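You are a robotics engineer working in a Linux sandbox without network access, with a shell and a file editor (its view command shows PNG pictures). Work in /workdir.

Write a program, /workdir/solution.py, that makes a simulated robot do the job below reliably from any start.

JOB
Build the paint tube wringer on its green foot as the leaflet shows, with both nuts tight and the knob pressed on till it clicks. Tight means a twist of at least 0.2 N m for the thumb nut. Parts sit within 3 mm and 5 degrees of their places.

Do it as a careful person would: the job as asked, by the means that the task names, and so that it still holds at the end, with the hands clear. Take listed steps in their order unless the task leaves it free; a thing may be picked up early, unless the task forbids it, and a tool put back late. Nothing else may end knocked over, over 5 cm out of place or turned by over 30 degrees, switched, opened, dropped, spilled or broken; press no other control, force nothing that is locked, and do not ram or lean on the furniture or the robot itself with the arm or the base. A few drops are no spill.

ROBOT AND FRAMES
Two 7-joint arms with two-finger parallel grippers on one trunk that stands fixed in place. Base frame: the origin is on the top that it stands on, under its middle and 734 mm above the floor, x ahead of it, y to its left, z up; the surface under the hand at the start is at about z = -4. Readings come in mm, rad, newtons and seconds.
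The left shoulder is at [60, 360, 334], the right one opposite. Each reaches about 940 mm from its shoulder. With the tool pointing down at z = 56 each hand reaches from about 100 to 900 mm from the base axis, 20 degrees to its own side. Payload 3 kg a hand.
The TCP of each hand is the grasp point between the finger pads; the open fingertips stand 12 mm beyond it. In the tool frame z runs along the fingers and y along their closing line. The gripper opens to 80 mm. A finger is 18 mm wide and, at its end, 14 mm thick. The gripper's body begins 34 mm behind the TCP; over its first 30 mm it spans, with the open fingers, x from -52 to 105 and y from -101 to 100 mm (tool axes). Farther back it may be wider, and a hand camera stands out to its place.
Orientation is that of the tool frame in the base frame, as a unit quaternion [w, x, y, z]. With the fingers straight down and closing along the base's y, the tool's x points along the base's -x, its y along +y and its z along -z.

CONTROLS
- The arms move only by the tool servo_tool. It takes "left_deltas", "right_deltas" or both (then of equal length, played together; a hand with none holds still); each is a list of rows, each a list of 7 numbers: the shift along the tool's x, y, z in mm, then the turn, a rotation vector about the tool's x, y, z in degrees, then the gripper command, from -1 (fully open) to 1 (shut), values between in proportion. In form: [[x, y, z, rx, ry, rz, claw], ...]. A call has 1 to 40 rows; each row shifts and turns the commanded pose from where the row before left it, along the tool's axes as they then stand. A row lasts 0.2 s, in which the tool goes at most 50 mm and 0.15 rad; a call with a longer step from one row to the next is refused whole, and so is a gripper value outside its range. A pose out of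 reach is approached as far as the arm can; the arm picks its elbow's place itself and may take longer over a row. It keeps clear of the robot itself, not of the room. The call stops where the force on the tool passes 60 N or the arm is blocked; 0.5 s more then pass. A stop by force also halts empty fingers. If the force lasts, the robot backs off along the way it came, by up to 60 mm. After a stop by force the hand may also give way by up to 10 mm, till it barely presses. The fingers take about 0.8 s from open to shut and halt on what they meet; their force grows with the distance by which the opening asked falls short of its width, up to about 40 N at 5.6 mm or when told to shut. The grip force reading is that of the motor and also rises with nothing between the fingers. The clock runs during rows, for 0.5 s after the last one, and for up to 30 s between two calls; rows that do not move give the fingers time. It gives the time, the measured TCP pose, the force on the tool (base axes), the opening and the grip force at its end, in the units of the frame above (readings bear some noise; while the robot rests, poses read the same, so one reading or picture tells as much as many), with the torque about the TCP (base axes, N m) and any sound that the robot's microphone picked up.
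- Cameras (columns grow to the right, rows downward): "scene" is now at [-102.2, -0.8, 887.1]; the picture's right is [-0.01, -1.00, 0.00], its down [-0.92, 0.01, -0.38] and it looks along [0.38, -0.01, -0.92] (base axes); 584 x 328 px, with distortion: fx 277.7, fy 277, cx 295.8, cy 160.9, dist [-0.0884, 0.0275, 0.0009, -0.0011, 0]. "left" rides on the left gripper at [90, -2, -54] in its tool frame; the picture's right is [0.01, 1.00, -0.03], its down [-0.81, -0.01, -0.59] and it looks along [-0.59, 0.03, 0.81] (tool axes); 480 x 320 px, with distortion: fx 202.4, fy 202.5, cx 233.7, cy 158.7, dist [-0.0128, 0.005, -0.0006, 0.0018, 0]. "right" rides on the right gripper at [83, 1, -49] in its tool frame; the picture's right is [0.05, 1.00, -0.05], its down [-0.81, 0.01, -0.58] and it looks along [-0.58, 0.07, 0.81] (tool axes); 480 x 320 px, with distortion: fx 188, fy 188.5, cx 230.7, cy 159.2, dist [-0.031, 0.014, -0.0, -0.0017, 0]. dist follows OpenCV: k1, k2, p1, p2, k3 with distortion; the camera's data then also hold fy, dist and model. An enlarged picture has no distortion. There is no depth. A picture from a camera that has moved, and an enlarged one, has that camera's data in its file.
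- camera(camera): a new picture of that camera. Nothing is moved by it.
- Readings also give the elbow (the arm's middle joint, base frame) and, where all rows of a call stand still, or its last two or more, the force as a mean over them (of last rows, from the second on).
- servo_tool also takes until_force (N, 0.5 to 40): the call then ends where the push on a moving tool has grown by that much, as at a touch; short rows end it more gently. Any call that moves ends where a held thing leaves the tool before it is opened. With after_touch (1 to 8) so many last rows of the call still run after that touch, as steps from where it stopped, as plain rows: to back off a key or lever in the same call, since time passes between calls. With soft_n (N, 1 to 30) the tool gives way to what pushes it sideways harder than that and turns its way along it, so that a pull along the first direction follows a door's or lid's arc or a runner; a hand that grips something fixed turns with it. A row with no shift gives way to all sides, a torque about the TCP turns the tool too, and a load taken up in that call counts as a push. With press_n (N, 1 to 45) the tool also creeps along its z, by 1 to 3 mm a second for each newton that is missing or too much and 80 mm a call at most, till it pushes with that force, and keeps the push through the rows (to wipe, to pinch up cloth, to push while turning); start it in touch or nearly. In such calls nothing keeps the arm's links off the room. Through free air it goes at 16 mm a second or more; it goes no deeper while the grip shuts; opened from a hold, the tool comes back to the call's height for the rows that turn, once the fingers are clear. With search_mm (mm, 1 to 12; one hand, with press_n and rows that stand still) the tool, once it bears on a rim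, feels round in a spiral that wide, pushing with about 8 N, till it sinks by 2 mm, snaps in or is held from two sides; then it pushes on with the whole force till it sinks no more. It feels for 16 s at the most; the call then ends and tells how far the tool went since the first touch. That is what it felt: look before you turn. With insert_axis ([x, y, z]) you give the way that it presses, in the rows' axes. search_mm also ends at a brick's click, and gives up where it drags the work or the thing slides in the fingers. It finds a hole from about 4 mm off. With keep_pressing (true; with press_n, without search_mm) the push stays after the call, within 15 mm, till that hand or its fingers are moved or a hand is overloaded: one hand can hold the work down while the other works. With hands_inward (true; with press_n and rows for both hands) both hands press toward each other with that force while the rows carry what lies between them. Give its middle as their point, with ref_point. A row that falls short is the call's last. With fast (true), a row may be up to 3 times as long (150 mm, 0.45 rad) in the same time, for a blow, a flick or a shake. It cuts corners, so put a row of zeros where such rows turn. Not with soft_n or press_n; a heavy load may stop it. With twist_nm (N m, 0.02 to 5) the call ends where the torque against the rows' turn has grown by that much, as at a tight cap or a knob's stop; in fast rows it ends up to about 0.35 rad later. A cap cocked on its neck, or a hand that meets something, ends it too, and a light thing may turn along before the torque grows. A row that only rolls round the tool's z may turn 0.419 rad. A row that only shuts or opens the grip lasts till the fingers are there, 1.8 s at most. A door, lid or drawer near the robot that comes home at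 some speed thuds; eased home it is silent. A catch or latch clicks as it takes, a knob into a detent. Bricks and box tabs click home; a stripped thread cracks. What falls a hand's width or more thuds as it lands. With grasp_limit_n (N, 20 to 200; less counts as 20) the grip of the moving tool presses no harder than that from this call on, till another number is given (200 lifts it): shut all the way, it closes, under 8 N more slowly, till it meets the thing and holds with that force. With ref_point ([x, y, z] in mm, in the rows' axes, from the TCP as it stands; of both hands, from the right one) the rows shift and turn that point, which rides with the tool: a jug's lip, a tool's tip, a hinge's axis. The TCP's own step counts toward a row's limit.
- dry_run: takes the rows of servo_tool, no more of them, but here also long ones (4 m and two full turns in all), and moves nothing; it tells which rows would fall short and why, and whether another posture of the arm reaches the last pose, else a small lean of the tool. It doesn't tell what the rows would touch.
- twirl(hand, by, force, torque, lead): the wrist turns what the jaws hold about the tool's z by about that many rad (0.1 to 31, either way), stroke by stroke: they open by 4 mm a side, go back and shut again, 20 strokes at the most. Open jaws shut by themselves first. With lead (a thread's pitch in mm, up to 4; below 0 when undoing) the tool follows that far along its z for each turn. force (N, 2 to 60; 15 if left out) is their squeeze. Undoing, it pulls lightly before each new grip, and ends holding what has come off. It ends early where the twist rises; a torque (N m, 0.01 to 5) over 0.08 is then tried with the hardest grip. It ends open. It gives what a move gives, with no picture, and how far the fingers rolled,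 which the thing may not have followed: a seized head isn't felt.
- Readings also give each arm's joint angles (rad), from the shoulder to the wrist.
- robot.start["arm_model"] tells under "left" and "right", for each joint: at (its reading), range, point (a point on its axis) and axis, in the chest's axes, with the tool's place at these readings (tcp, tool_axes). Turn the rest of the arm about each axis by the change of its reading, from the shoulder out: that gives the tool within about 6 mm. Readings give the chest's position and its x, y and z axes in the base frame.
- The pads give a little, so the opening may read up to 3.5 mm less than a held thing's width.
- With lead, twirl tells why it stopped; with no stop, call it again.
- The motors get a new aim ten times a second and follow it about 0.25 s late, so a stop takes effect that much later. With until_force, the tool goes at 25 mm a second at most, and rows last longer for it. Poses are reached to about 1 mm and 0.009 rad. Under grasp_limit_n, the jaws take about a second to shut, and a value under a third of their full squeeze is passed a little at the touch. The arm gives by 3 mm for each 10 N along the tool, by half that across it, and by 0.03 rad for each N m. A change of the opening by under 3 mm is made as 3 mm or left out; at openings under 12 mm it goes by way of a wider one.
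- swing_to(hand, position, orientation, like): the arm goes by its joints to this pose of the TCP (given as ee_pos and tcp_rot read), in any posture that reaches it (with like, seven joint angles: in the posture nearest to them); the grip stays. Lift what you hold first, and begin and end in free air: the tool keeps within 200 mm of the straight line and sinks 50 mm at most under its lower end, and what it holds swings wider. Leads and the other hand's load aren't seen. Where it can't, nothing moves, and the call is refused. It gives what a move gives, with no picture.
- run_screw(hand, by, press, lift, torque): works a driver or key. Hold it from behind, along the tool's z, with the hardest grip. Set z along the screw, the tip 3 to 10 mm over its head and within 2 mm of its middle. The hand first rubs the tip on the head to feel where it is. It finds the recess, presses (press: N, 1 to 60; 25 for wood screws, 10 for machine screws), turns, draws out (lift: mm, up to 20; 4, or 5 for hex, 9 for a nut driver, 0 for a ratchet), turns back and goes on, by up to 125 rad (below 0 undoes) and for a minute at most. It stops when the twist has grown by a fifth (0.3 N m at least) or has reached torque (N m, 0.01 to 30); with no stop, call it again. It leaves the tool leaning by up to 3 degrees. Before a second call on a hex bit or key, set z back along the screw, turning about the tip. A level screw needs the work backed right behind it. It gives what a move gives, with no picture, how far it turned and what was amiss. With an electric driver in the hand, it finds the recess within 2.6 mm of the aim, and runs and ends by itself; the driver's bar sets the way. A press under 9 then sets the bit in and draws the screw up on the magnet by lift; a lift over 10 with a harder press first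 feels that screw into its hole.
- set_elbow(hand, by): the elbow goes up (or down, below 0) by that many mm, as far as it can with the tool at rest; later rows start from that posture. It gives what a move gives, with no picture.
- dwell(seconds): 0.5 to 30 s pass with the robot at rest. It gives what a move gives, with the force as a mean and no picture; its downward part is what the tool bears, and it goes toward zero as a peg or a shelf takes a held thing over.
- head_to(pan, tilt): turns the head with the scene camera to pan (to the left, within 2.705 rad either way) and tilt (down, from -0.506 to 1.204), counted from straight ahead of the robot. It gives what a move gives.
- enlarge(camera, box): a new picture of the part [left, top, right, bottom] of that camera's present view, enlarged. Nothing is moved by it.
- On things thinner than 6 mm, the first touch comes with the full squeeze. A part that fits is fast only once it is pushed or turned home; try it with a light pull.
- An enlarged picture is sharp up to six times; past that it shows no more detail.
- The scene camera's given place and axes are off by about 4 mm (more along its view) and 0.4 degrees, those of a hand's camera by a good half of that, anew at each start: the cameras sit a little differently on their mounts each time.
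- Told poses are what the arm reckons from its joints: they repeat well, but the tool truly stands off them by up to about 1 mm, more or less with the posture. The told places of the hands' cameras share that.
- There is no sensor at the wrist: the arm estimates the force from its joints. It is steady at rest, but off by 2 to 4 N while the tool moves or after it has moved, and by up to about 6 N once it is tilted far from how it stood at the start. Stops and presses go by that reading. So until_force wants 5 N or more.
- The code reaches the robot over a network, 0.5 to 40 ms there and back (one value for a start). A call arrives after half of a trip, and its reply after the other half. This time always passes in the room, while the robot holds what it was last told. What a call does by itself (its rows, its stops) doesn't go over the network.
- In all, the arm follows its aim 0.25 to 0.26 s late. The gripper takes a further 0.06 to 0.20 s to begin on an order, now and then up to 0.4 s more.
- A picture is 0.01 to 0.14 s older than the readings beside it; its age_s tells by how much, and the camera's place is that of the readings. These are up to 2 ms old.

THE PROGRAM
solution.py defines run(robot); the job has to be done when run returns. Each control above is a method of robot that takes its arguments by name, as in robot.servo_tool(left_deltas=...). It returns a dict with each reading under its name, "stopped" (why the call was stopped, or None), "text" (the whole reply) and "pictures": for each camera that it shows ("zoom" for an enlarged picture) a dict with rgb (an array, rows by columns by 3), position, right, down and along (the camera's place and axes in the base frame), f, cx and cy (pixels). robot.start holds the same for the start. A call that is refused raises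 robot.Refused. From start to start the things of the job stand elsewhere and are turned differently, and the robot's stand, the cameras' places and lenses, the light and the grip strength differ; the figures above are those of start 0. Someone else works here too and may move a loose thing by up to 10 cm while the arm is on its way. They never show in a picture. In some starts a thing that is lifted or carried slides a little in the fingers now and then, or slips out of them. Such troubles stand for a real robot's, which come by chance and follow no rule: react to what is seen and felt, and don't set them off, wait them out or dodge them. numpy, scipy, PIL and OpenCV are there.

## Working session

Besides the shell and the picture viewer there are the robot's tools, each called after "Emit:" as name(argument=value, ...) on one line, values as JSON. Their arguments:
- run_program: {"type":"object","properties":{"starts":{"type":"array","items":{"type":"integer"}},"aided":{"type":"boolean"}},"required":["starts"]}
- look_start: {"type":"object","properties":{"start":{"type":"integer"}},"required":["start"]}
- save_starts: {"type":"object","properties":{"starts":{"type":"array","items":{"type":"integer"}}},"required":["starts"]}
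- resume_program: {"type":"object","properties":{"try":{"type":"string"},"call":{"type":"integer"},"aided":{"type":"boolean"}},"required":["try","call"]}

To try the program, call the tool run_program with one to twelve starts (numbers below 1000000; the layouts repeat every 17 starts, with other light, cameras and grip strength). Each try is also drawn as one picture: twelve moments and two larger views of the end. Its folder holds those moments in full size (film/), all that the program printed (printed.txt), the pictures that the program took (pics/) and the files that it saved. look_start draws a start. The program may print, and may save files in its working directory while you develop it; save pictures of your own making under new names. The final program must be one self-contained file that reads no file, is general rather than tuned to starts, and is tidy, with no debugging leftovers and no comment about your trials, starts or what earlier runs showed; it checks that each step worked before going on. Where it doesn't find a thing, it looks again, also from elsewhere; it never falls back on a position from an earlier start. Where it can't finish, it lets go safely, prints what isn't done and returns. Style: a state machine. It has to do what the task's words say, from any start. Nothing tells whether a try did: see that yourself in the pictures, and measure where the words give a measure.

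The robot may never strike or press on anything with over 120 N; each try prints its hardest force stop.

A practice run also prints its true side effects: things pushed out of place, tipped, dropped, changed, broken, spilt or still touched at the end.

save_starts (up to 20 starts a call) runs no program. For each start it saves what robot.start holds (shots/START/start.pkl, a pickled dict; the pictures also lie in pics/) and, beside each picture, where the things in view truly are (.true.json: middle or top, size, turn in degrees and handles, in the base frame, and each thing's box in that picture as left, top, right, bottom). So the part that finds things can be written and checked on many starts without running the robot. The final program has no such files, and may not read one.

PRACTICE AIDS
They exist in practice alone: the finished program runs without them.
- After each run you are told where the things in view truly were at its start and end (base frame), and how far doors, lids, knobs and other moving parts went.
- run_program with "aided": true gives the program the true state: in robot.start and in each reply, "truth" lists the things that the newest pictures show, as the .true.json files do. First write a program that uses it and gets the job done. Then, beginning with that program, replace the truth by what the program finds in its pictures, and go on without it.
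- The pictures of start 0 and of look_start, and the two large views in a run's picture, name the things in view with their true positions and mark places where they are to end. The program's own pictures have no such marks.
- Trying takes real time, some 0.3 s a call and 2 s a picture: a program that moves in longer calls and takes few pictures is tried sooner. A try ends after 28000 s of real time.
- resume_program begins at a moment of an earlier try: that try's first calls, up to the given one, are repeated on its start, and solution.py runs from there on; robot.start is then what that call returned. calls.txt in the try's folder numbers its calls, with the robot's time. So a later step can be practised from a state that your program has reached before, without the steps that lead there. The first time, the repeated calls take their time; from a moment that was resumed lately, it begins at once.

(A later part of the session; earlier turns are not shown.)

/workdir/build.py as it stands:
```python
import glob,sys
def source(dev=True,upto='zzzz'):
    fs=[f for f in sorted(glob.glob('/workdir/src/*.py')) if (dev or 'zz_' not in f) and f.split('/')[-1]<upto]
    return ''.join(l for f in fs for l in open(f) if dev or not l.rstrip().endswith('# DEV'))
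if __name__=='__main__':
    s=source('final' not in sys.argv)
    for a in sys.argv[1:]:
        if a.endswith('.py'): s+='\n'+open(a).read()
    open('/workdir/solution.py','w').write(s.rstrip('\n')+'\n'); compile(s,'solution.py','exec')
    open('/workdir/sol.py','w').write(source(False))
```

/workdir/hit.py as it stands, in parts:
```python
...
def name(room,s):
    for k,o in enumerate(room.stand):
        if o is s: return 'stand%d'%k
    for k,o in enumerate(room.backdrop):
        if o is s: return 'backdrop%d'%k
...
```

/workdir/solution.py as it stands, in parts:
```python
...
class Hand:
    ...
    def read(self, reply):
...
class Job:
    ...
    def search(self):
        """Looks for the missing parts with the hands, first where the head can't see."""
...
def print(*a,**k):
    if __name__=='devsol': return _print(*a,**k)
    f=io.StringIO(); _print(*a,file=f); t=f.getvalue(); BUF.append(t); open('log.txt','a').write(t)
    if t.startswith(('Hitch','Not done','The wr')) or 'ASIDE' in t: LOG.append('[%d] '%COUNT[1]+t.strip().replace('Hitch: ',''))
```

```bash
cd /workdir; sed -n 1,40p src/a_geom.py
```

```text
"""Builds the paint tube wringer on its green foot.

The parts are found by colour, measured by fitting edge models to enlarged pictures, and moved along
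paths that are checked against a model of the scene. A state machine takes them in the leaflet's order.
Lengths are in mm and angles in rad; a pose is a 4 x 4 matrix in the base frame unless said otherwise.
"""
import contextlib
import copy
import functools
import itertools
import math
import re
from dataclasses import dataclass

import cv2
import numpy as np
from scipy import ndimage
from scipy.sparse.csgraph import dijkstra
from scipy.spatial.transform import Rotation

HANDS = ("left", "right")
X, Y, Z = np.eye(3)
DEG = math.pi / 180


# ---------------------------------------------------------------------------------------- geometry

def shift(x=0.0, y=0.0, z=0.0):
    pose = np.eye(4)
    pose[:3, 3] = x, y, z
    return pose


def turn(vector):
    pose = np.eye(4)
    pose[:3, :3] = cv2.Rodrigues(np.asarray(vector, float))[0]
    return pose


def frame(axes, origin=(0, 0, 0)):
```

```bash
cd /workdir; cat src/b_parts.py src/g_room.py
```

```text
# ---------------------------------------------------------------------------------------- the kit
# Sizes are those of a kit of scale 1; the scale of the kit at hand is measured.
# The foot's frame lies on its top face, with x away from the label.

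POST_X, POST_Y, POST_RADIUS, POST_TOP, STUD_TOP = 15.0, 51.5, 4.0, 88.0, 104.0
FOOT_HALF = (57.0, 64.5, 6.0)
HOLE_RADIUS, GROOVE_RADIUS, SHAFT_RADIUS = 4.6, 5.4, 5.0


def foot_shape():
    x, y, z = FOOT_HALF
    shape = Shape([box((-x, -y, -2 * z), (x, y, 0))], 3.0)
    shape.rectangle(-x, x, -y, y, -0.3)
    shape.rectangle(-x, x, -y, y, -2 * z)
    shape.rectangle(-52, -36, -35, 35, 0.7)
    for ahead, left in itertools.product((-1, 1), repeat=2):
        shape.arc((ahead * 46, left * 53.5, 3), 4.1)
        x, y = ahead * POST_X, left * POST_Y
        shape.solids.append(rod(x, y, POST_RADIUS, 0, POST_TOP - 2))
        shape.lathe(x, y, (8, POST_RADIUS), (POST_TOP - 2, POST_RADIUS))
        if ahead == left:
            shape.lathe(x, y, (POST_TOP - 2, POST_RADIUS), (POST_TOP, 2.5))
            shape.arc((x, y, POST_TOP), 2.5)
        else:
            shape.solids.append(rod(x, y, 3, POST_TOP - 3, STUD_TOP - 1.5))
            shape.lathe(x, y, (POST_TOP, 3), (STUD_TOP - 1.5, 3), (STUD_TOP, 2))
            shape.arc((x, y, STUD_TOP), 2)
    return shape


def block_shape(z, groove_above, groove_below):
    x, y, r = 22.85, 6.85, GROOVE_RADIUS
    shape = Shape([box((-x, -y, -z), (-r, y, z)), box((r, -y, -z), (x, y, z)),
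                   box((-x, -y, r * groove_below - z), (x, y, z - r * groove_above))], 2.0)
    for side, grooved in ((1, groove_above), (-1, groove_below)):
        shape.bore(side * POST_X, 0, HOLE_RADIUS, z)
        for start, end in ((-x, -r), (r, x)) if grooved else ((-x, x),):
            shape.rectangle(start, end, -y, y, side * z)
        for face in (-1, 1):
            shape.line((side * x, face * y, -z), (side * x, face * y, z))
            if grooved:
                shape.arc((0, face * y, side * z), r, X, -side * Z, 0, math.pi)
    return shape


def plate_shape():
    shape = Shape([box((-23.85, -61.85, -3.85), (23.85, 61.85, 3.85))], 3.0)
    for z in (-3.85, 3.85):
        shape.rectangle(-23.85, 23.85, -61.85, 61.85, z)
        for x, y in itertools.product((-POST_X, POST_X), (-POST_Y, POST_Y)):
            shape.arc((x, y, z), HOLE_RADIUS)
    return shape


def roller_shape(rim, *ends):
    """Each end is the shaft's length and the chamfers that it may have.

    The body's flanks count for less, as each flute looks like one.
    """
    shape = Shape([rod(0, 0, 13.7, -42.5, 42.5), rod(0, 0, rim, -43.5, 43.5)], 2.5, clarity=0.75)
    shape.lathe(0, 0, (-42.5, 14.25), (42.5, 14.25), weight=0.7)
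    for side, (tip, *cuts) in zip((-1, 1), ends):
        shape.solids.append(rod(0, 0, SHAFT_RADIUS, 0, side * (tip - min(cuts))))
        shape.lathe(0, 0, (side * 43.5, SHAFT_RADIUS), (side * (tip - max(cuts)), SHAFT_RADIUS), weight=1.5)
        for z, radius in [(43.5, rim), (43.5, SHAFT_RADIUS)] + [(tip, SHAFT_RADIUS - cut) for cut in cuts]:
            shape.arc((0, 0, side * z), radius)
        shape.arc((0, 0, side * 42.5), 13.75, seen_from=-side * Z)
    return shape


def nut_shape():
    shape = Shape([rod(0, 0, 13.05, -3, 7), rod(0, 0, 7.0, -7, 0)], 2.0)
    for z in (-3, 7):
        shape.line(*[(13.5 * math.cos(a), 13.5 * math.sin(a), z) for a in np.arange(15, 376, 30) * DEG])
    for z in (-7, 7):
        shape.arc((0, 0, z), 3.35)
    for z, a in itertools.product((-7, -3), np.arange(8) * 45 * DEG):
        shape.arc((0, 0, z), 7.0, X, Y, a - 22.5 * DEG, a + 22.5 * DEG, seen_from=(math.cos(a), math.sin(a), 0))
    return shape


def knob_shape():
    shape = Shape([rod(0, 0, 19.3, -15, 5), rod(0, 0, 11.65, 0, 15)], 2.0, clarity=0.75)
    shape.lathe(0, 0, (-13.5, 20.65), (5.1, 20.65), (9, 11.65), (15, 11.65))
    for z, radius in ((15, 11.65), (15, 5.0), (9, 11.65), (5.1, 20.4), (-14.7, 19.3)):
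        shape.arc((0, 0, z), radius)
    return shape


def leaflet_shape():
    """The sheet with its ruled panels; x runs up the sheet from the middle of its lower edge."""
    shape = Shape([box((0, -210, -60), (298, 210, 0))], 9.0)
    shape.rectangle(0, 298, -210, 210, 0)
    for x in (4, 91, 178.5, 266.5):
        shape.line((x, -201.5, 0), (x, 201.5, 0))
    for y, start, end in ((201.5, 4, 266), (100.7, 4, 266), (0, 91, 266), (-50.4, 4, 91), (-100.7, 91, 266),
                          (-201.5, 4, 266)):
        shape.line((start, y, 0), (end, y, 0))
    return shape


def pads_shape(width):
    """The finger pads, in the tool frame."""
    shape = Shape([], 0.8)
    for side in (-1, 1):
        for line in (((8.76, 9.28, -5.2), (8.76, 9.28, 7)), ((7.8, 8.31, -5.91), (-7.8, 8.31, -5.91)),
                     ((-8.76, 8, -5.91), (-8.76, -0.2, -5.91), (-3, -0.2, -5.91)), ((7, 0.5, 10.64), (7, 7, 10.64))):
            shape.line(*[(x, side * (width / 2 + y), z) for x, y, z in line])
    return shape


def finger_solids(width):
    """The fingers, in the tool frame."""
    pieces = ((8.8, 0, 14, -6, 11.7), (10, 8, 21, -16, -6), (10.5, 12, 26, -34, -16))
    return [box((-x, side * (width / 2 + inner), back), (x, side * (width / 2 + outer), front))
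            for side in (-1, 1) for x, inner, outer, back, front in pieces]


def gripper_solids(camera):
    """The gripper's body, its side box and cable, the wrist, and the camera on its stalk, in the tool frame."""
    return [box((-21, -102, -60), (21, 102, -34)), box((-26, -102, -105), (26, 102, -60)),
            box((-52, -16, -80), (-20, 16, -44)), box((-15, -98, -130), (15, 98, -105)), rod(0, 0, 47, -170, -105),
            Solid(shift(55, 0, -84) @ turn(-25 * DEG * Y), (38, 9, 8)),
            box((-16, -16, -34), (16, 16, -1)).moved(camera)]


@dataclass(eq=False)
class Kind:
    """A kind of part."""
    name: str
    colour: str
    shape: Shape
    half: tuple                 # half sizes of the body that is gripped
    symmetries: list            # turns that leave it looking and working the same
    ups: tuple                  # its own directions that may point up at rest, the usual one first
    is_round: bool = False
    grip_z: float = 0.0         # where along its own z the pads take it
    grip_depth: float = 99.0    # the middle of the pads stays within this of its top
    overhang: float = 0.0       # the fingers go this much deeper where it lies high over the table
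    levels: tuple = (0, 9)      # heights over the table at which it is looked for, the usual one first


def turns(count, flips=False):
    about_z = [turn(Z * 2 * math.pi * k / count) for k in range(count)]
    return about_z + [pose @ turn(X * math.pi) for pose in about_z if flips]


LEAFLET = leaflet_shape()
FOOT = Kind("foot", "green", foot_shape(), FOOT_HALF, turns(1), (Z,))
SADDLE = Kind("brass saddle", "brass", block_shape(14.85, True, False), (23, 7, 15), turns(2), (Z, Y, -Z, X),
              grip_depth=4)
SPACER = Kind("spacer block", "black", block_shape(14.85, True, True), (23, 7, 15), turns(2, True), (Z, Y, X),
              grip_depth=4)
TOP_BLOCK = Kind("top block", "red", block_shape(9.85, False, True), (23, 7, 10), turns(2), (Z, Y, -Z, X),
                 grip_depth=6)
DRIVE_ROLLER = Kind("drive roller", "blue", roller_shape(12.8, (60, 0), (84, 1.5)), (13.7, 13.7, 43), turns(24), (X,),
                    True, grip_depth=11.7, levels=(8, 0))
TOP_ROLLER = Kind("top roller", "steel", roller_shape(12.4, (60, 0, 1.1), (60, 0, 1.1)), (13.7, 13.7, 43),
                  turns(24, True), (X,), True, grip_depth=11.7, levels=(8, 0))
PLATE = Kind("bridge plate", "green", plate_shape(), (24, 62, 4), turns(2, True), (Z,), overhang=4.5,
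             levels=(18, 8, 0))
NUT = Kind("thumb nut", "brass", nut_shape(), (13.2, 13.2, 7), turns(12), (Z, X, -Z), True)
KNOB = Kind("knob", "black", knob_shape(), (20.3, 20.3, 15), turns(24), (X, Z, -Z), True, grip_z=-5, levels=(9, 0))


@dataclass(eq=False)
class Seat:
    """Where a part belongs, in the foot's frame."""
    name: str
    kind: Kind
    pose: np.ndarray
    travel: float               # from where the part first meets the posts or the shaft
    may_slide: float = 0.0      # the posts guide it well enough to be let go this far above its place
    way: tuple = (0, 0, 1)      # the side from which it comes


def leaflet_seats():
    """The seats in the order of the leaflet's steps."""
    sides = (("right", -1), ("left", 1))
    to_right = turn(X * math.pi / 2)

    def blocks(kind, bottom):
        return [Seat(f"{name} {kind.name}", kind, shift(0, side * POST_Y, bottom + kind.half[2]),
                     STUD_TOP - bottom, POST_TOP - bottom - 15) for name, side in sides]

    def roller(kind, height):
        return Seat(kind.name, kind, shift(z=height) @ to_right, STUD_TOP - height + SHAFT_RADIUS)

    nuts = [Seat(f"{name} {NUT.name}", NUT, shift(-side * POST_X, side * POST_Y, 95), STUD_TOP - POST_TOP)
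            for name, side in sides]
    return [*blocks(SADDLE, 0), roller(DRIVE_ROLLER, 30), *blocks(SPACER, 30), roller(TOP_ROLLER, 60),
            *blocks(TOP_BLOCK, 60), Seat(PLATE.name, PLATE, shift(z=84), STUD_TOP - 80), *nuts,
            Seat(KNOB.name, KNOB, shift(0, -80.3, 30) @ inverse(to_right), 20, way=(0, -1, 0))]


SEATS = leaflet_seats()


# ---------------------------------------------------------------------------------------- the scene

class Thing:
    """The foot or a part, as last seen."""

    def __init__(self, kind, pose, scale, seat=None):
        self.kind, self.pose, self.scale, self.seat = kind, pose, scale, seat
        self.shape, self.half = kind.shape.scaled(scale), scale * np.array(kind.half)
        self.radius = np.linalg.norm(self.shape.edges[:, :3], axis=1).max()
        self.support = 0.0          # how well the pictures bear it out
        self.way = None             # if it is stuck on the posts or the shaft, the way that it comes off
        self.failed_grasps = []     # hand and pose
        self.may_wait = False       # it is known that it can still be picked when its turn comes

    @property
    def place(self):
        return self.pose[:3, 3]

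    def solids(self):
        return self.shape.at(self.pose)

    def corners(self):
        return np.vstack([solid.corners() for solid in self.solids()])

    def skin(self, pose, spacing):
        return np.vstack([solid.skin(spacing) for solid in self.shape.at(pose)])

    def core(self, pose):
        return 0.7 * self.skin(pose, 5) + 0.3 * pose[:3, 3]

    def bottom(self, pose):
        return self.skin(pose, 5)[:, 2].min()

    def turned_like(self, pose, like):
        """Of the poses that are as good as this one, the one that is turned most like the other."""
        return max((pose @ symmetry for symmetry in self.kind.symmetries),
                   key=lambda twin: np.sum(twin[:3, :3] * like[:3, :3]))

    def is_near(self, pose, mm, degrees):
        """Whether it lies that near the pose; a round thing may be turned about its axis at will."""
        twin = self.turned_like(self.pose, pose)
        if self.kind.is_round:
            return distance(twin, pose) < mm and twin[:3, 2] @ pose[:3, 2] > math.cos(degrees * DEG)
        return distance(twin, pose) < mm and angle_between(twin, pose) < degrees * DEG


class Room:
    """All that is known to stand about the robot. Clutter is what is seen but not recognised, such as the boards."""

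    def __init__(self, hands):
        self.hands, self.table, self.scale = hands, -4.0, 1.0
        self.foot, self.things, self.backdrop, self.clutter = None, [], [], []
        self.decoys = []            # what the head took for a part, but a hand did not
        self.stand = [rod(0, 0, 58, -20, 62, 20), box((-130, -33, 60), (82, 33, 118), 20),
                      Solid(shift(-50, 0, 340) @ turn(-12.3 * DEG * Y), (22, 22, 240), True, 15),
                      box((-200, -110, 560), (-20, 110, 1000))]
        for x, y, z in (hand.arm.shoulder for hand in hands):
            self.stand += [box((x - 160, y - 97, -20), (x + 97, y + 97, 1))]
            self.stand += [rod(x, y, radius, 0, top, 27) for radius, top in ((73, 30), (67, 85), (61, z))]
            self.stand += [box((x - 155, y - side, 0), (x + 18, y + side, top), 27)
                           for side, top in ((95, 20), (87, 55), (80, 95))]

    def solids(self, *without):
        """Everything on the table but these things."""
        things = [thing for thing in [self.foot, *self.things] if thing and thing not in without]
        return self.stand + self.backdrop + [solid for thing in things for solid in thing.solids()]

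    def tall(self):
        return self.stand + self.backdrop + self.foot.solids()

    def blockers(self, eye, *without):
        """What may hide something from a camera at the eye."""
        arms = [solid for hand in self.hands if np.linalg.norm(hand.camera.told[:3, 3] - eye) > 50
                for solid in hand.solids(hand.posture)]
        return [solid for solid in self.solids(*without) + arms if solid.gap(eye) + solid.berth > 0]

    def grid(self, radius, step):
        """Points on the table, in front of the robot and within that radius of the foot."""
        ticks = np.arange(-radius, radius + 1, step)
        points = np.array([(x, y, 0) for x in ticks for y in ticks if math.hypot(x, y) <= radius])
        points = points + (*self.foot.place[:2], self.table)
        return points[(points[:, 0] > -40) & (points[:, 0] < self.foot.place[0] + 380)]

    def levels(self, kind, view, place):
        """The heights on which such a part may rest where the view shows the place, the likeliest first."""
        decks = [thing.solids()[0] for thing in [*self.things, self.foot] if thing.kind in {PLATE, FOOT} - {kind}]
        tops = [deck.corners()[:, 2].max() for deck in decks]
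        return ([top for deck, top in zip(decks, tops) if deck.gap(view.on_level(view.project(place), top + 5)) < 6]
                + [self.table + level for level in kind.levels])

    def other(self, hand):
        return self.hands[hand is self.hands[0]]

    def loose(self, kind=None):
        return [thing for thing in self.things if not thing.seat and kind in (None, thing.kind)]

    def strays(self):
        """The loose things that lie on the foot or hang on what is built, the highest first."""
        column = Solid(self.foot.pose, (*self.foot.half[:2], 2 * STUD_TOP))
        things = [thing for thing in self.loose() if gaps(thing.core(thing.pose), [column]) < 0]
        return sorted(things, key=lambda thing: -thing.place[2])

    def next_things(self):
        """The things of which one is to be taken next."""
        return self.strays()[:1] or self.loose(self.open_seats()[0].kind)

    def goal(self, seat):
        return self.foot.pose @ nudged(seat.pose, (self.scale - 1) * seat.pose[:3, 3])

    def way(self, seat):
        return self.foot.pose[:3, :3] @ seat.way

    def open_seats(self):
        taken = [thing.seat for thing in self.things]
        return [seat for seat in SEATS if seat not in taken]

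    def needs(self, kind):
        return sum(seat.kind is kind for seat in self.open_seats())

    def missing(self):
        """The kinds of which too few are known."""
        return [seat.kind for seat in self.open_seats() if len(self.loose(seat.kind)) < self.needs(seat.kind)]

    def with_moved(self, thing, pose):
        """The room as it would be with the thing at that pose, and the thing there."""
        room, moved = copy.copy(self), Thing(thing.kind, pose, thing.scale)
        room.things = [moved if other is thing else other for other in self.things]
        return room, moved

    def at_turn_of(self, thing):
        """The room as it will be at the thing's last seat, and that seat."""
        seats = self.open_seats()
        last = max(k for k, seat in enumerate(seats) if seat.kind is thing.kind)
        used = [seat.kind for seat in seats[:last]]
        later = copy.copy(self)
        later.things = [other for other in self.things if other is thing or other.seat or other.kind not in used]
        later.things += [Thing(seat.kind, self.goal(seat), self.scale, seat) for seat in seats[:last]]
        return later, seats[last]
```

```bash
cd /workdir; python3 build.py final; cat > /tmp/lint.py <<'EOF'
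import ast,re,collections
src=open('solution.py').read(); t=ast.parse(src)
names=collections.Counter(re.findall(r'[A-Za-z_]\w*',src))
for n in ast.walk(t):
    if isinstance(n,(ast.FunctionDef,ast.ClassDef)) and names[n.name]<2 and not n.name.startswith('__'): print('unused def',n.name)
    if isinstance(n,(ast.Import,ast.ImportFrom)):
        for a in n.names:
            if names[(a.asname or a.name).split('.')[0]]<2: print('unused import',a.name)
for n in t.body:
    if isinstance(n,ast.Assign):
        for x in ast.walk(n.targets[0]):
            if isinstance(x,ast.Name) and names[x.id]<2: print('unused const',x.id)
for f in ast.walk(t):
    if isinstance(f,ast.FunctionDef):
        st={x.id for x in ast.walk(f) if isinstance(x,ast.Name) and isinstance(x.ctx,ast.Store)}|{a.arg for a in f.args.args}
        ld={x.id for x in ast.walk(f) if isinstance(x,ast.Name) and isinstance(x.ctx,ast.Load)}
        for v in st-ld-{'_','self'}: print('unused var',f.name,v)
sa={x.attr for x in ast.walk(t) if isinstance(x,ast.Attribute) and isinstance(x.ctx,ast.Store)}
la={x.attr for x in ast.walk(t) if isinstance(x,ast.Attribute) and isinstance(x.ctx,ast.Load)}
print('attrs stored only',sa-la)
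import builtins
defined={x.id for x in ast.walk(t) if isinstance(x,ast.Name) and isinstance(x.ctx,ast.Store)}|{x.name for x in ast.walk(t) if isinstance(x,(ast.FunctionDef,ast.ClassDef))}|{x.arg for x in ast.walk(t) if isinstance(x,ast.arg)}|{(a.asname or a.name) for x in ast.walk(t) if isinstance(x,(ast.Import,ast.ImportFrom)) for a in x.names}|set(dir(builtins))|{x.name for x in ast.walk(t) if isinstance(x,ast.ExceptHandler)}
print('undefined',{x.id for x in ast.walk(t) if isinstance(x,ast.Name)}-defined)
print('long',[i+1 for i,l in enumerate(src.split('\n')) if len(l)>120], 'lines',src.count('\n'))
print([l for l in src.split('\n') if re.search(r'print\(|open\(|DEV|truth|pickle|\bstart \d|\brun \d|trial',l)])
EOF
python3 - < /tmp/lint.py; cat src/h_sight.py
```

```text
attrs stored only {'weight'}
undefined set()
long [] lines 2397
['                print(f"Hitch: {hitch}.")', '        print("The wringer is built.")', '        print("Not done:", ", ".join(seat.name for seat in self.room.open_seats()) or "parking the arms")']


# ---------------------------------------------------------------------------------------- finding things

LEAST_SUPPORT = 0.48    # for a thing where it is expected
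FAIR_SUPPORT = 0.6      # for a new thing
GOOD_SUPPORT = 0.75     # past this, no other pose is tried
PARTS_WITHIN = 570.0    # of the foot


def disc(pixels):
    return cv2.getStructuringElement(cv2.MORPH_ELLIPSE, (int(pixels) | 1,) * 2)


class Overview:
    """A wide view of the table, split up by colour. What is known can be left out of it."""

    def __init__(self, room, view):
        self.room, self.view = room, view
        self.density = view.pixels_per_mm(view.on_level(view.size / 2, room.table))
        image = cv2.GaussianBlur(view.rgb.astype(np.float32), (0, 0), 1.0)
        image += 0.03 * image.mean()
        grey = image.mean(2)
        low, high = np.percentile(grey, (50, 85))
        image /= np.median(image[(grey >= low) & (grey <= high)], axis=0)
        red, blue, light = np.log(image[..., 0] / image[..., 1]), np.log(image[..., 2] / image[..., 1]), image.max(2)
        ground = ndimage.grey_closing(cv2.medianBlur(light[::4, ::4].copy(), 5), max(int(42 * self.density), 3))
        light /= np.maximum(cv2.resize(ground, light.shape[::-1]), 0.6)
        self.masks = {"brass": (blue < -0.42) & (red > -0.1) & (red < 0.5),
                      "red": (red > 0.42) & (blue > -0.4),
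                      "blue": (red < -0.2) & (blue > 0.28),
                      "green": (red < -0.2) & (np.abs(blue) < 0.22),
                      "black": (light < 0.52) & (np.abs(red) < 0.15) & (blue - red > -0.1),
                      "any": (np.log(light) / 0.42) ** 2 + (red / 0.17) ** 2 + (blue / 0.3) ** 2 > 1}
        self.grid = np.stack(np.meshgrid(*(np.arange(1, size, 3) for size in view.size)), -1)
        self.floor = view.on_level(self.grid.reshape(-1, 2), room.table)
        self.unknown = np.ones(len(self.floor), bool)
        self.leave_out(room.blockers(view.eye, room.foot, *room.things))

    def leave_out(self, solids):
        self.unknown &= in_sight(self.view.eye, self.floor, self.view.behind(solids).blockers, 4.0)

    def keep_within(self, place, radius):
        self.unknown &= np.linalg.norm(self.floor[:, :2] - place[:2], axis=1) < radius

    def unknown_mask(self):
        return cv2.resize(np.uint8(self.unknown).reshape(self.grid.shape[:2]), self.view.size.tolist())

    def patches(self, colour, thinnest, smallest, largest):
        """The pixels of each patch of that colour with an area (mm²) in that range, the largest first."""
        mask = cv2.morphologyEx(self.masks[colour] & self.unknown_mask(), cv2.MORPH_CLOSE, disc(4 * self.density + 1))
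        mask = cv2.morphologyEx(mask, cv2.MORPH_OPEN, disc(thinnest * self.density))
        count, labels = cv2.connectedComponents(mask)
        found = []
        for pixels in (np.argwhere(labels == label)[:, ::-1] for label in range(1, count)):
            area = len(pixels) / self.view.pixels_per_mm(self.view.on_level(pixels.mean(0), self.room.table)) ** 2
            if smallest < area < largest:
                found.append(pixels)
        return sorted(found, key=len, reverse=True)

    def leads(self, kind):
        """Places where such a part may lie. Bare steel has no colour of its own, so its edges have to tell."""
        view, part = self.view, Thing(kind, np.eye(4), self.room.scale)
        level = self.room.table + kind.levels[0] + 12
        if kind.colour in self.masks:
            patches = self.patches(kind.colour, 4, 0.12 * part.radius ** 2 + 50, 4.5 * part.radius ** 2 + 2500)
            return [view.on_level(pixels.mean(0), level) for pixels in patches]
        step = max(1, round(1.5 * self.density))
        charts = view.nearness(step) * self.unknown_mask()[::step, ::step]
        charts -= 0.5 * charts.mean(0)
        middle = view.on_level(view.size / 2, level)
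        scores = np.zeros(charts.shape[1:], np.float32)
        for pose in resting_poses(part, kind.ups[0], view, middle, level - 12):
            points, tangents = part.shape.outline(apply(inverse(pose), view.eye))
            pixels, ahead = (view.project(apply(pose, points + k * tangents)) - view.project(middle) for k in (0, 1))
            directions = np.round(np.arctan2(*(ahead - pixels).T[::-1]) * 8 / math.pi + 4).astype(int) % 8
            total = sum(np.roll(charts[direction], (-row, -column), (0, 1))
                        for direction, (column, row) in zip(directions, np.round(pixels / step).astype(int)))
            scores = np.maximum(scores, total / len(points))
        scores *= self.unknown_mask()[::step, ::step]
        peaks = np.argwhere((scores == ndimage.maximum_filter(scores, 21)) & (scores > 0.2))
        peaks = sorted(peaks, key=lambda peak: -scores[tuple(peak)])[:3]
        return [view.on_level(step * peak[::-1], level) for peak in peaks]

    def has_its_colour(self, thing):
        """Whether the thing's colour shows where it is taken to be. If its edges fit well, a little will do."""
        if thing.kind.colour not in self.masks:
            return True
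        columns, rows = np.clip(self.view.project(thing.core(thing.pose)), 0, self.view.size - 1).astype(int).T
        unknown = self.unknown_mask()[rows, columns]
        share = self.masks[thing.kind.colour][rows, columns] @ unknown.astype(float) / max(unknown.sum(), 1)
        return share > (0.15 if thing.support > GOOD_SUPPORT else 0.4)

    def clutter(self):
        """Low boxes round the larger patches that differ from the table."""
        for pixels in self.patches("any", 12, 900, 60000):
            (x, y), size, degrees = cv2.minAreaRect(np.float32(self.view.on_level(pixels, self.room.table + 7)[:, :2]))
            yield Solid(shift(x, y, self.room.table) @ turn(degrees * DEG * Z), (size[0] / 2, size[1] / 2, 8))


def resting_poses(thing, up, view, place, level):
    """The thing with that side up on that level, turned every way, where the view shows the place."""
    kind = thing.kind
    tipped = turn(np.cross(up, Z) * math.pi / 2 if up[2] == 0 else X * math.pi * (up[2] < 0))
    base = shift(*view.on_level(view.project(place), level - thing.bottom(tipped)))
    repeats = sum(np.allclose(symmetry[:3, :3] @ up, up) for symmetry in kind.symmetries)
    angles = np.linspace(0, 2 * math.pi / repeats, math.ceil(1.6 * thing.radius / repeats), endpoint=False)
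    return [base @ turn(angle * Z) @ tipped for angle in angles]


def match(thing, view, seed_groups, reach, doubt):
    """The best sighting of the thing, starting from the best seeds of each group. It can't be inside another."""
    found = []
    for seed in (seed for group in seed_groups for seed in slide(thing.shape, group, view, reach, count=4)):
        score, pose = best_fit(thing.shape, [seed], [view], doubt, unseen=0.3)
        core = thing.core(pose)
        inside = sum(solid.gap(core) + solid.berth < 0 for solid in view.blockers if solid.half.min() > 4.5) > 0
        found.append((score - 2 * max(np.mean(inside) - 0.15, 0), pose))
    return best_of(found)


def match_near(thing, view, pose):
    seeds = [[nudged(pose, rise * Z, angle * DEG * Z) for angle in range(-12, 13, 3)] for rise in (-5, 0, 5)]
    return match(thing, view, seeds, 14, doubts(5, (2, 2, 4)))


def right_way_up(thing, view, sighting):
    """The sighting, or that of the thing turned over if this explains clearly more edges."""
    other = match_near(thing, view, sighting[1] @ turn(math.pi * X))
    counts = [len(view.trace(thing.shape, pose)[0]) for _, pose in (sighting, other)]
    return other if (other[0] - 0.33) * counts[1] > (sighting[0] - 0.3) * counts[0] else sighting


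def recognise(thing, view, place, reach, levels, thorough=False):
    """The best sighting of the thing near the place, on whichever face, or else leaning on something."""
    found = []
    for up in thing.kind.ups:
        groups = [resting_poses(thing, up, view, place, level) for level in levels]
        score, pose = match(thing, view, groups, reach, doubts((4, 4, 3), (1, 1, 4)))
        found.append((score - 0.04 * bool(found), pose))
    for step in (7, 12) if thorough else (7,):
        if (0.15 if thorough else 0.3) < best_of(found)[0] < GOOD_SUPPORT:
            tilts = step * DEG * np.array(list(itertools.product(range(-3, 4), range(-3, 4), (-1, 0, 1))))
            groups = [[nudged(pose, 4 * Z, tilt) for tilt in tilts] for _, pose in found]
            score, pose = match(thing, view, groups, 8, doubts(4, 5))
            score, pose = best_of([(score, pose), match_near(thing, view, pose)])
            found.append((score - 0.1, pose))
    return best_of(found)


def relocate(room, thing, look):
    """Measures a loose thing near where it was seen; gives the view, or None if it isn't there."""
    view = look(thing.corners(), 16)
    view = view.behind(room.blockers(view.eye, thing))
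    score, pose = match_near(thing, view, thing.pose)
    if score < GOOD_SUPPORT:
        other = recognise(thing, view, thing.place, 20, room.levels(thing.kind, view, thing.place))
        score, pose = match_near(thing, view, other[1]) if other[0] > score + 0.06 else (score, pose)
    score, pose = right_way_up(thing, view, (score, pose))
    note('part', Thing(thing.kind, pose, thing.scale), [view], score, thing.pose)  # DEV
    if score < LEAST_SUPPORT:
        return None
    thing.pose, thing.support = thing.turned_like(pose, thing.pose), score
    return view


def locate_held(thing, tool, view):
    """The best sighting of a held thing, which may have slid or turned between the pads."""
    doubt = doubts((1.5, 0.5, 1.5), (1, 4, 1), axes=tool)
    best = best_of(best_fit(thing.shape, [thing.pose], [view], doubt, reach, unseen=0.2) for reach in (1.0, 3.0))
    pads = tool @ shift(z=PAD_MIDDLE)
    for step in (2.0, 5.0):
        if best[0] < GOOD_SUPPORT:
            angles = [angle for angle in step * np.arange(-9, 10) / thing.radius if abs(angle) < 0.2 * step]
            seeds = [pads @ shift(step * x, 0, step * z) @ turn(angle * Y) @ inverse(pads) @ thing.pose
                     for x in range(-3, 4) for z in range(-3, 4) for angle in angles]
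            seeds = slide(thing.shape, seeds, view, step / 2, normal=view.pose[:3, 2], count=10)
            score, pose = best_fit(thing.shape, seeds, [view], doubt, reach=2.0, unseen=0.2)
            best = best_of([best, (score - 0.04 - 0.02 * step, pose)])
    return best


def scan(room, look, overview):
    """Adds the parts that the overview shows to the room. `look` takes the enlarged views.

    A missing part is also looked for on top of the things of other colours.
    """
    kinds, from_head = list(dict.fromkeys(seat.kind for seat in room.open_seats())), overview.view.eye[2] > 500
    known, wanted = {room.foot, *room.things}, {kind.colour for kind in room.missing()} - {"steel"}
    for colour in sorted(("blue", "red", "brass", "black", "green", "steel"), key=lambda name: name not in wanted):
        for thing in [thing for thing in known if thing.kind.colour == colour or colour not in wanted]:
            overview.leave_out(thing.solids())
            known.remove(thing)
        alike = [kind for kind in kinds if kind.colour == colour]
        if not alike or (colour == "steel" and alike[0] not in room.missing()):
            continue
        for place in overview.leads(alike[0]):
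            guesses = [Thing(kind, shift(*place), room.scale) for kind in alike]
            radius = max(guess.radius for guess in guesses)
            view = look(place, 1.3 * radius + 10)
            view = view.behind(room.blockers(view.eye), place, 2 * radius)
            for guess in guesses:
                levels = room.levels(guess.kind, view, place)[:1 if from_head else None]
                thorough = guess.kind in room.missing() and not from_head
                guess.support, guess.pose = recognise(guess, view, place, 6 + 0.4 * radius, levels, thorough)
            best = max(guesses, key=lambda guess: guess.support)
            note('scan_'+colour, best, [view], [guess.support for guess in guesses] + [overview.has_its_colour(best)])  # DEV
            if (best.support > FAIR_SUPPORT and overview.has_its_colour(best)
                    and all(gaps(best.place, thing.solids()) > 3 for thing in room.things)):
                room.things.append(best)
                overview.leave_out(best.solids())
    for kind in kinds:
        for thing in sorted(room.loose(kind), key=lambda thing: -thing.support)[room.needs(kind):]:
            if thing.support < GOOD_SUPPORT:
                room.things.remove(thing)


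def find_foot(room, look, overview):
    """The foot, if the overview shows it."""
    for pixels in overview.patches("green", 6, 2500, 40000)[:4]:
        place = overview.view.on_level(pixels.mean(0), room.table + 12)
        view = look(place + 40 * Z, 125)
        view = view.behind(room.blockers(view.eye))
        found = []
        for scale in (0.92, 0.96, 1.0, 1.04, 1.08):
            foot = Thing(FOOT, shift(*place), scale)
            seeds = resting_poses(foot, Z, view, place, room.table)
            for seed in slide(foot.shape, [seed for seed in seeds if seed[0, 0] > 0], view, 55, count=2, grain=1.2):
                pose, growth = fit(foot.shape, seed, [view], doubts((5, 5, 0), (0, 0, 3), 0.03), 5.0)
                found.append((support(foot.shape.scaled(growth), pose, [view]), pose, scale * growth))
        score, pose, scale = best_of(found)
        note('foot', Thing(FOOT, pose, scale), [view], [score, scale])  # DEV
        if score > LEAST_SUPPORT:
            return Thing(FOOT, pose, scale)
    return None


def find_backdrop(room, look):
    """The leaflet behind the foot, the wall at its back, and bounds that keep the arms out of the rest of the room."""
    guess = shift(room.foot.place[0] + 190, room.foot.place[1], room.table)
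    view = look(apply(guess, [(-110, -350, 0), (-110, 350, 0), (260, 0, 290)]))
    view = view.behind(room.blockers(view.eye))
    seeds = [guess @ turn(angle * DEG * Z) @ turn(-60 * DEG * Y) for angle in range(-18, 19, 3)]
    found = []
    for shape in (LEAFLET.scaled(scale) for scale in np.arange(0.88, 1.13, 0.04)):
        for seed in slide(shape, seeds, view, 160, count=2, grain=3.0):
            pose, growth = fit(shape, seed, [view], doubts((15, 15, 3), (0.5, 0.5, 3), 0.03), 12.0)
            found.append((support(shape.scaled(growth), pose, [view], 3.0), shape.scaled(growth), pose))
    score, shape, pose = best_of(found)
    print('   leaflet', round(score, 2), ps(pose), shape.solids[0].half)  # DEV
    sheet, = shape.at(pose) if score > LEAST_SUPPORT else LEAFLET.at(seeds[len(seeds) // 2])
    wall = frame(room.foot.pose[:3, :3], apply(sheet.pose, sheet.half * (1, 0, -1)) * (1, 1, 0))
    solids = [Solid(sheet.pose, sheet.half, berth=5), box((0, -1500, 0), (300, 1500, 1400)).moved(wall)]
    for side in (-1, 1):
        bound = max(side * room.foot.place[1], 130) + PARTS_WITHIN + 120
        solids += [box((-200, side * (PARTS_WITHIN + 120), 0), (0, side * 1500, 290)).moved(wall),
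                   box((-900, side * bound, 0), (1000, side * (bound + 500), 1400))]
    return solids
```

```bash
cd /workdir; python3 build.py final; md5sum solution.py; cp solution.py final_044.py; cp /tmp/lint.py lint.py; tail -5 solution.py
```

```text
5f598bd811cd20ac8703aa1f0e1213d9  solution.py


def run(robot):
    job = Job(robot)
    job.run(job.prepare)
```

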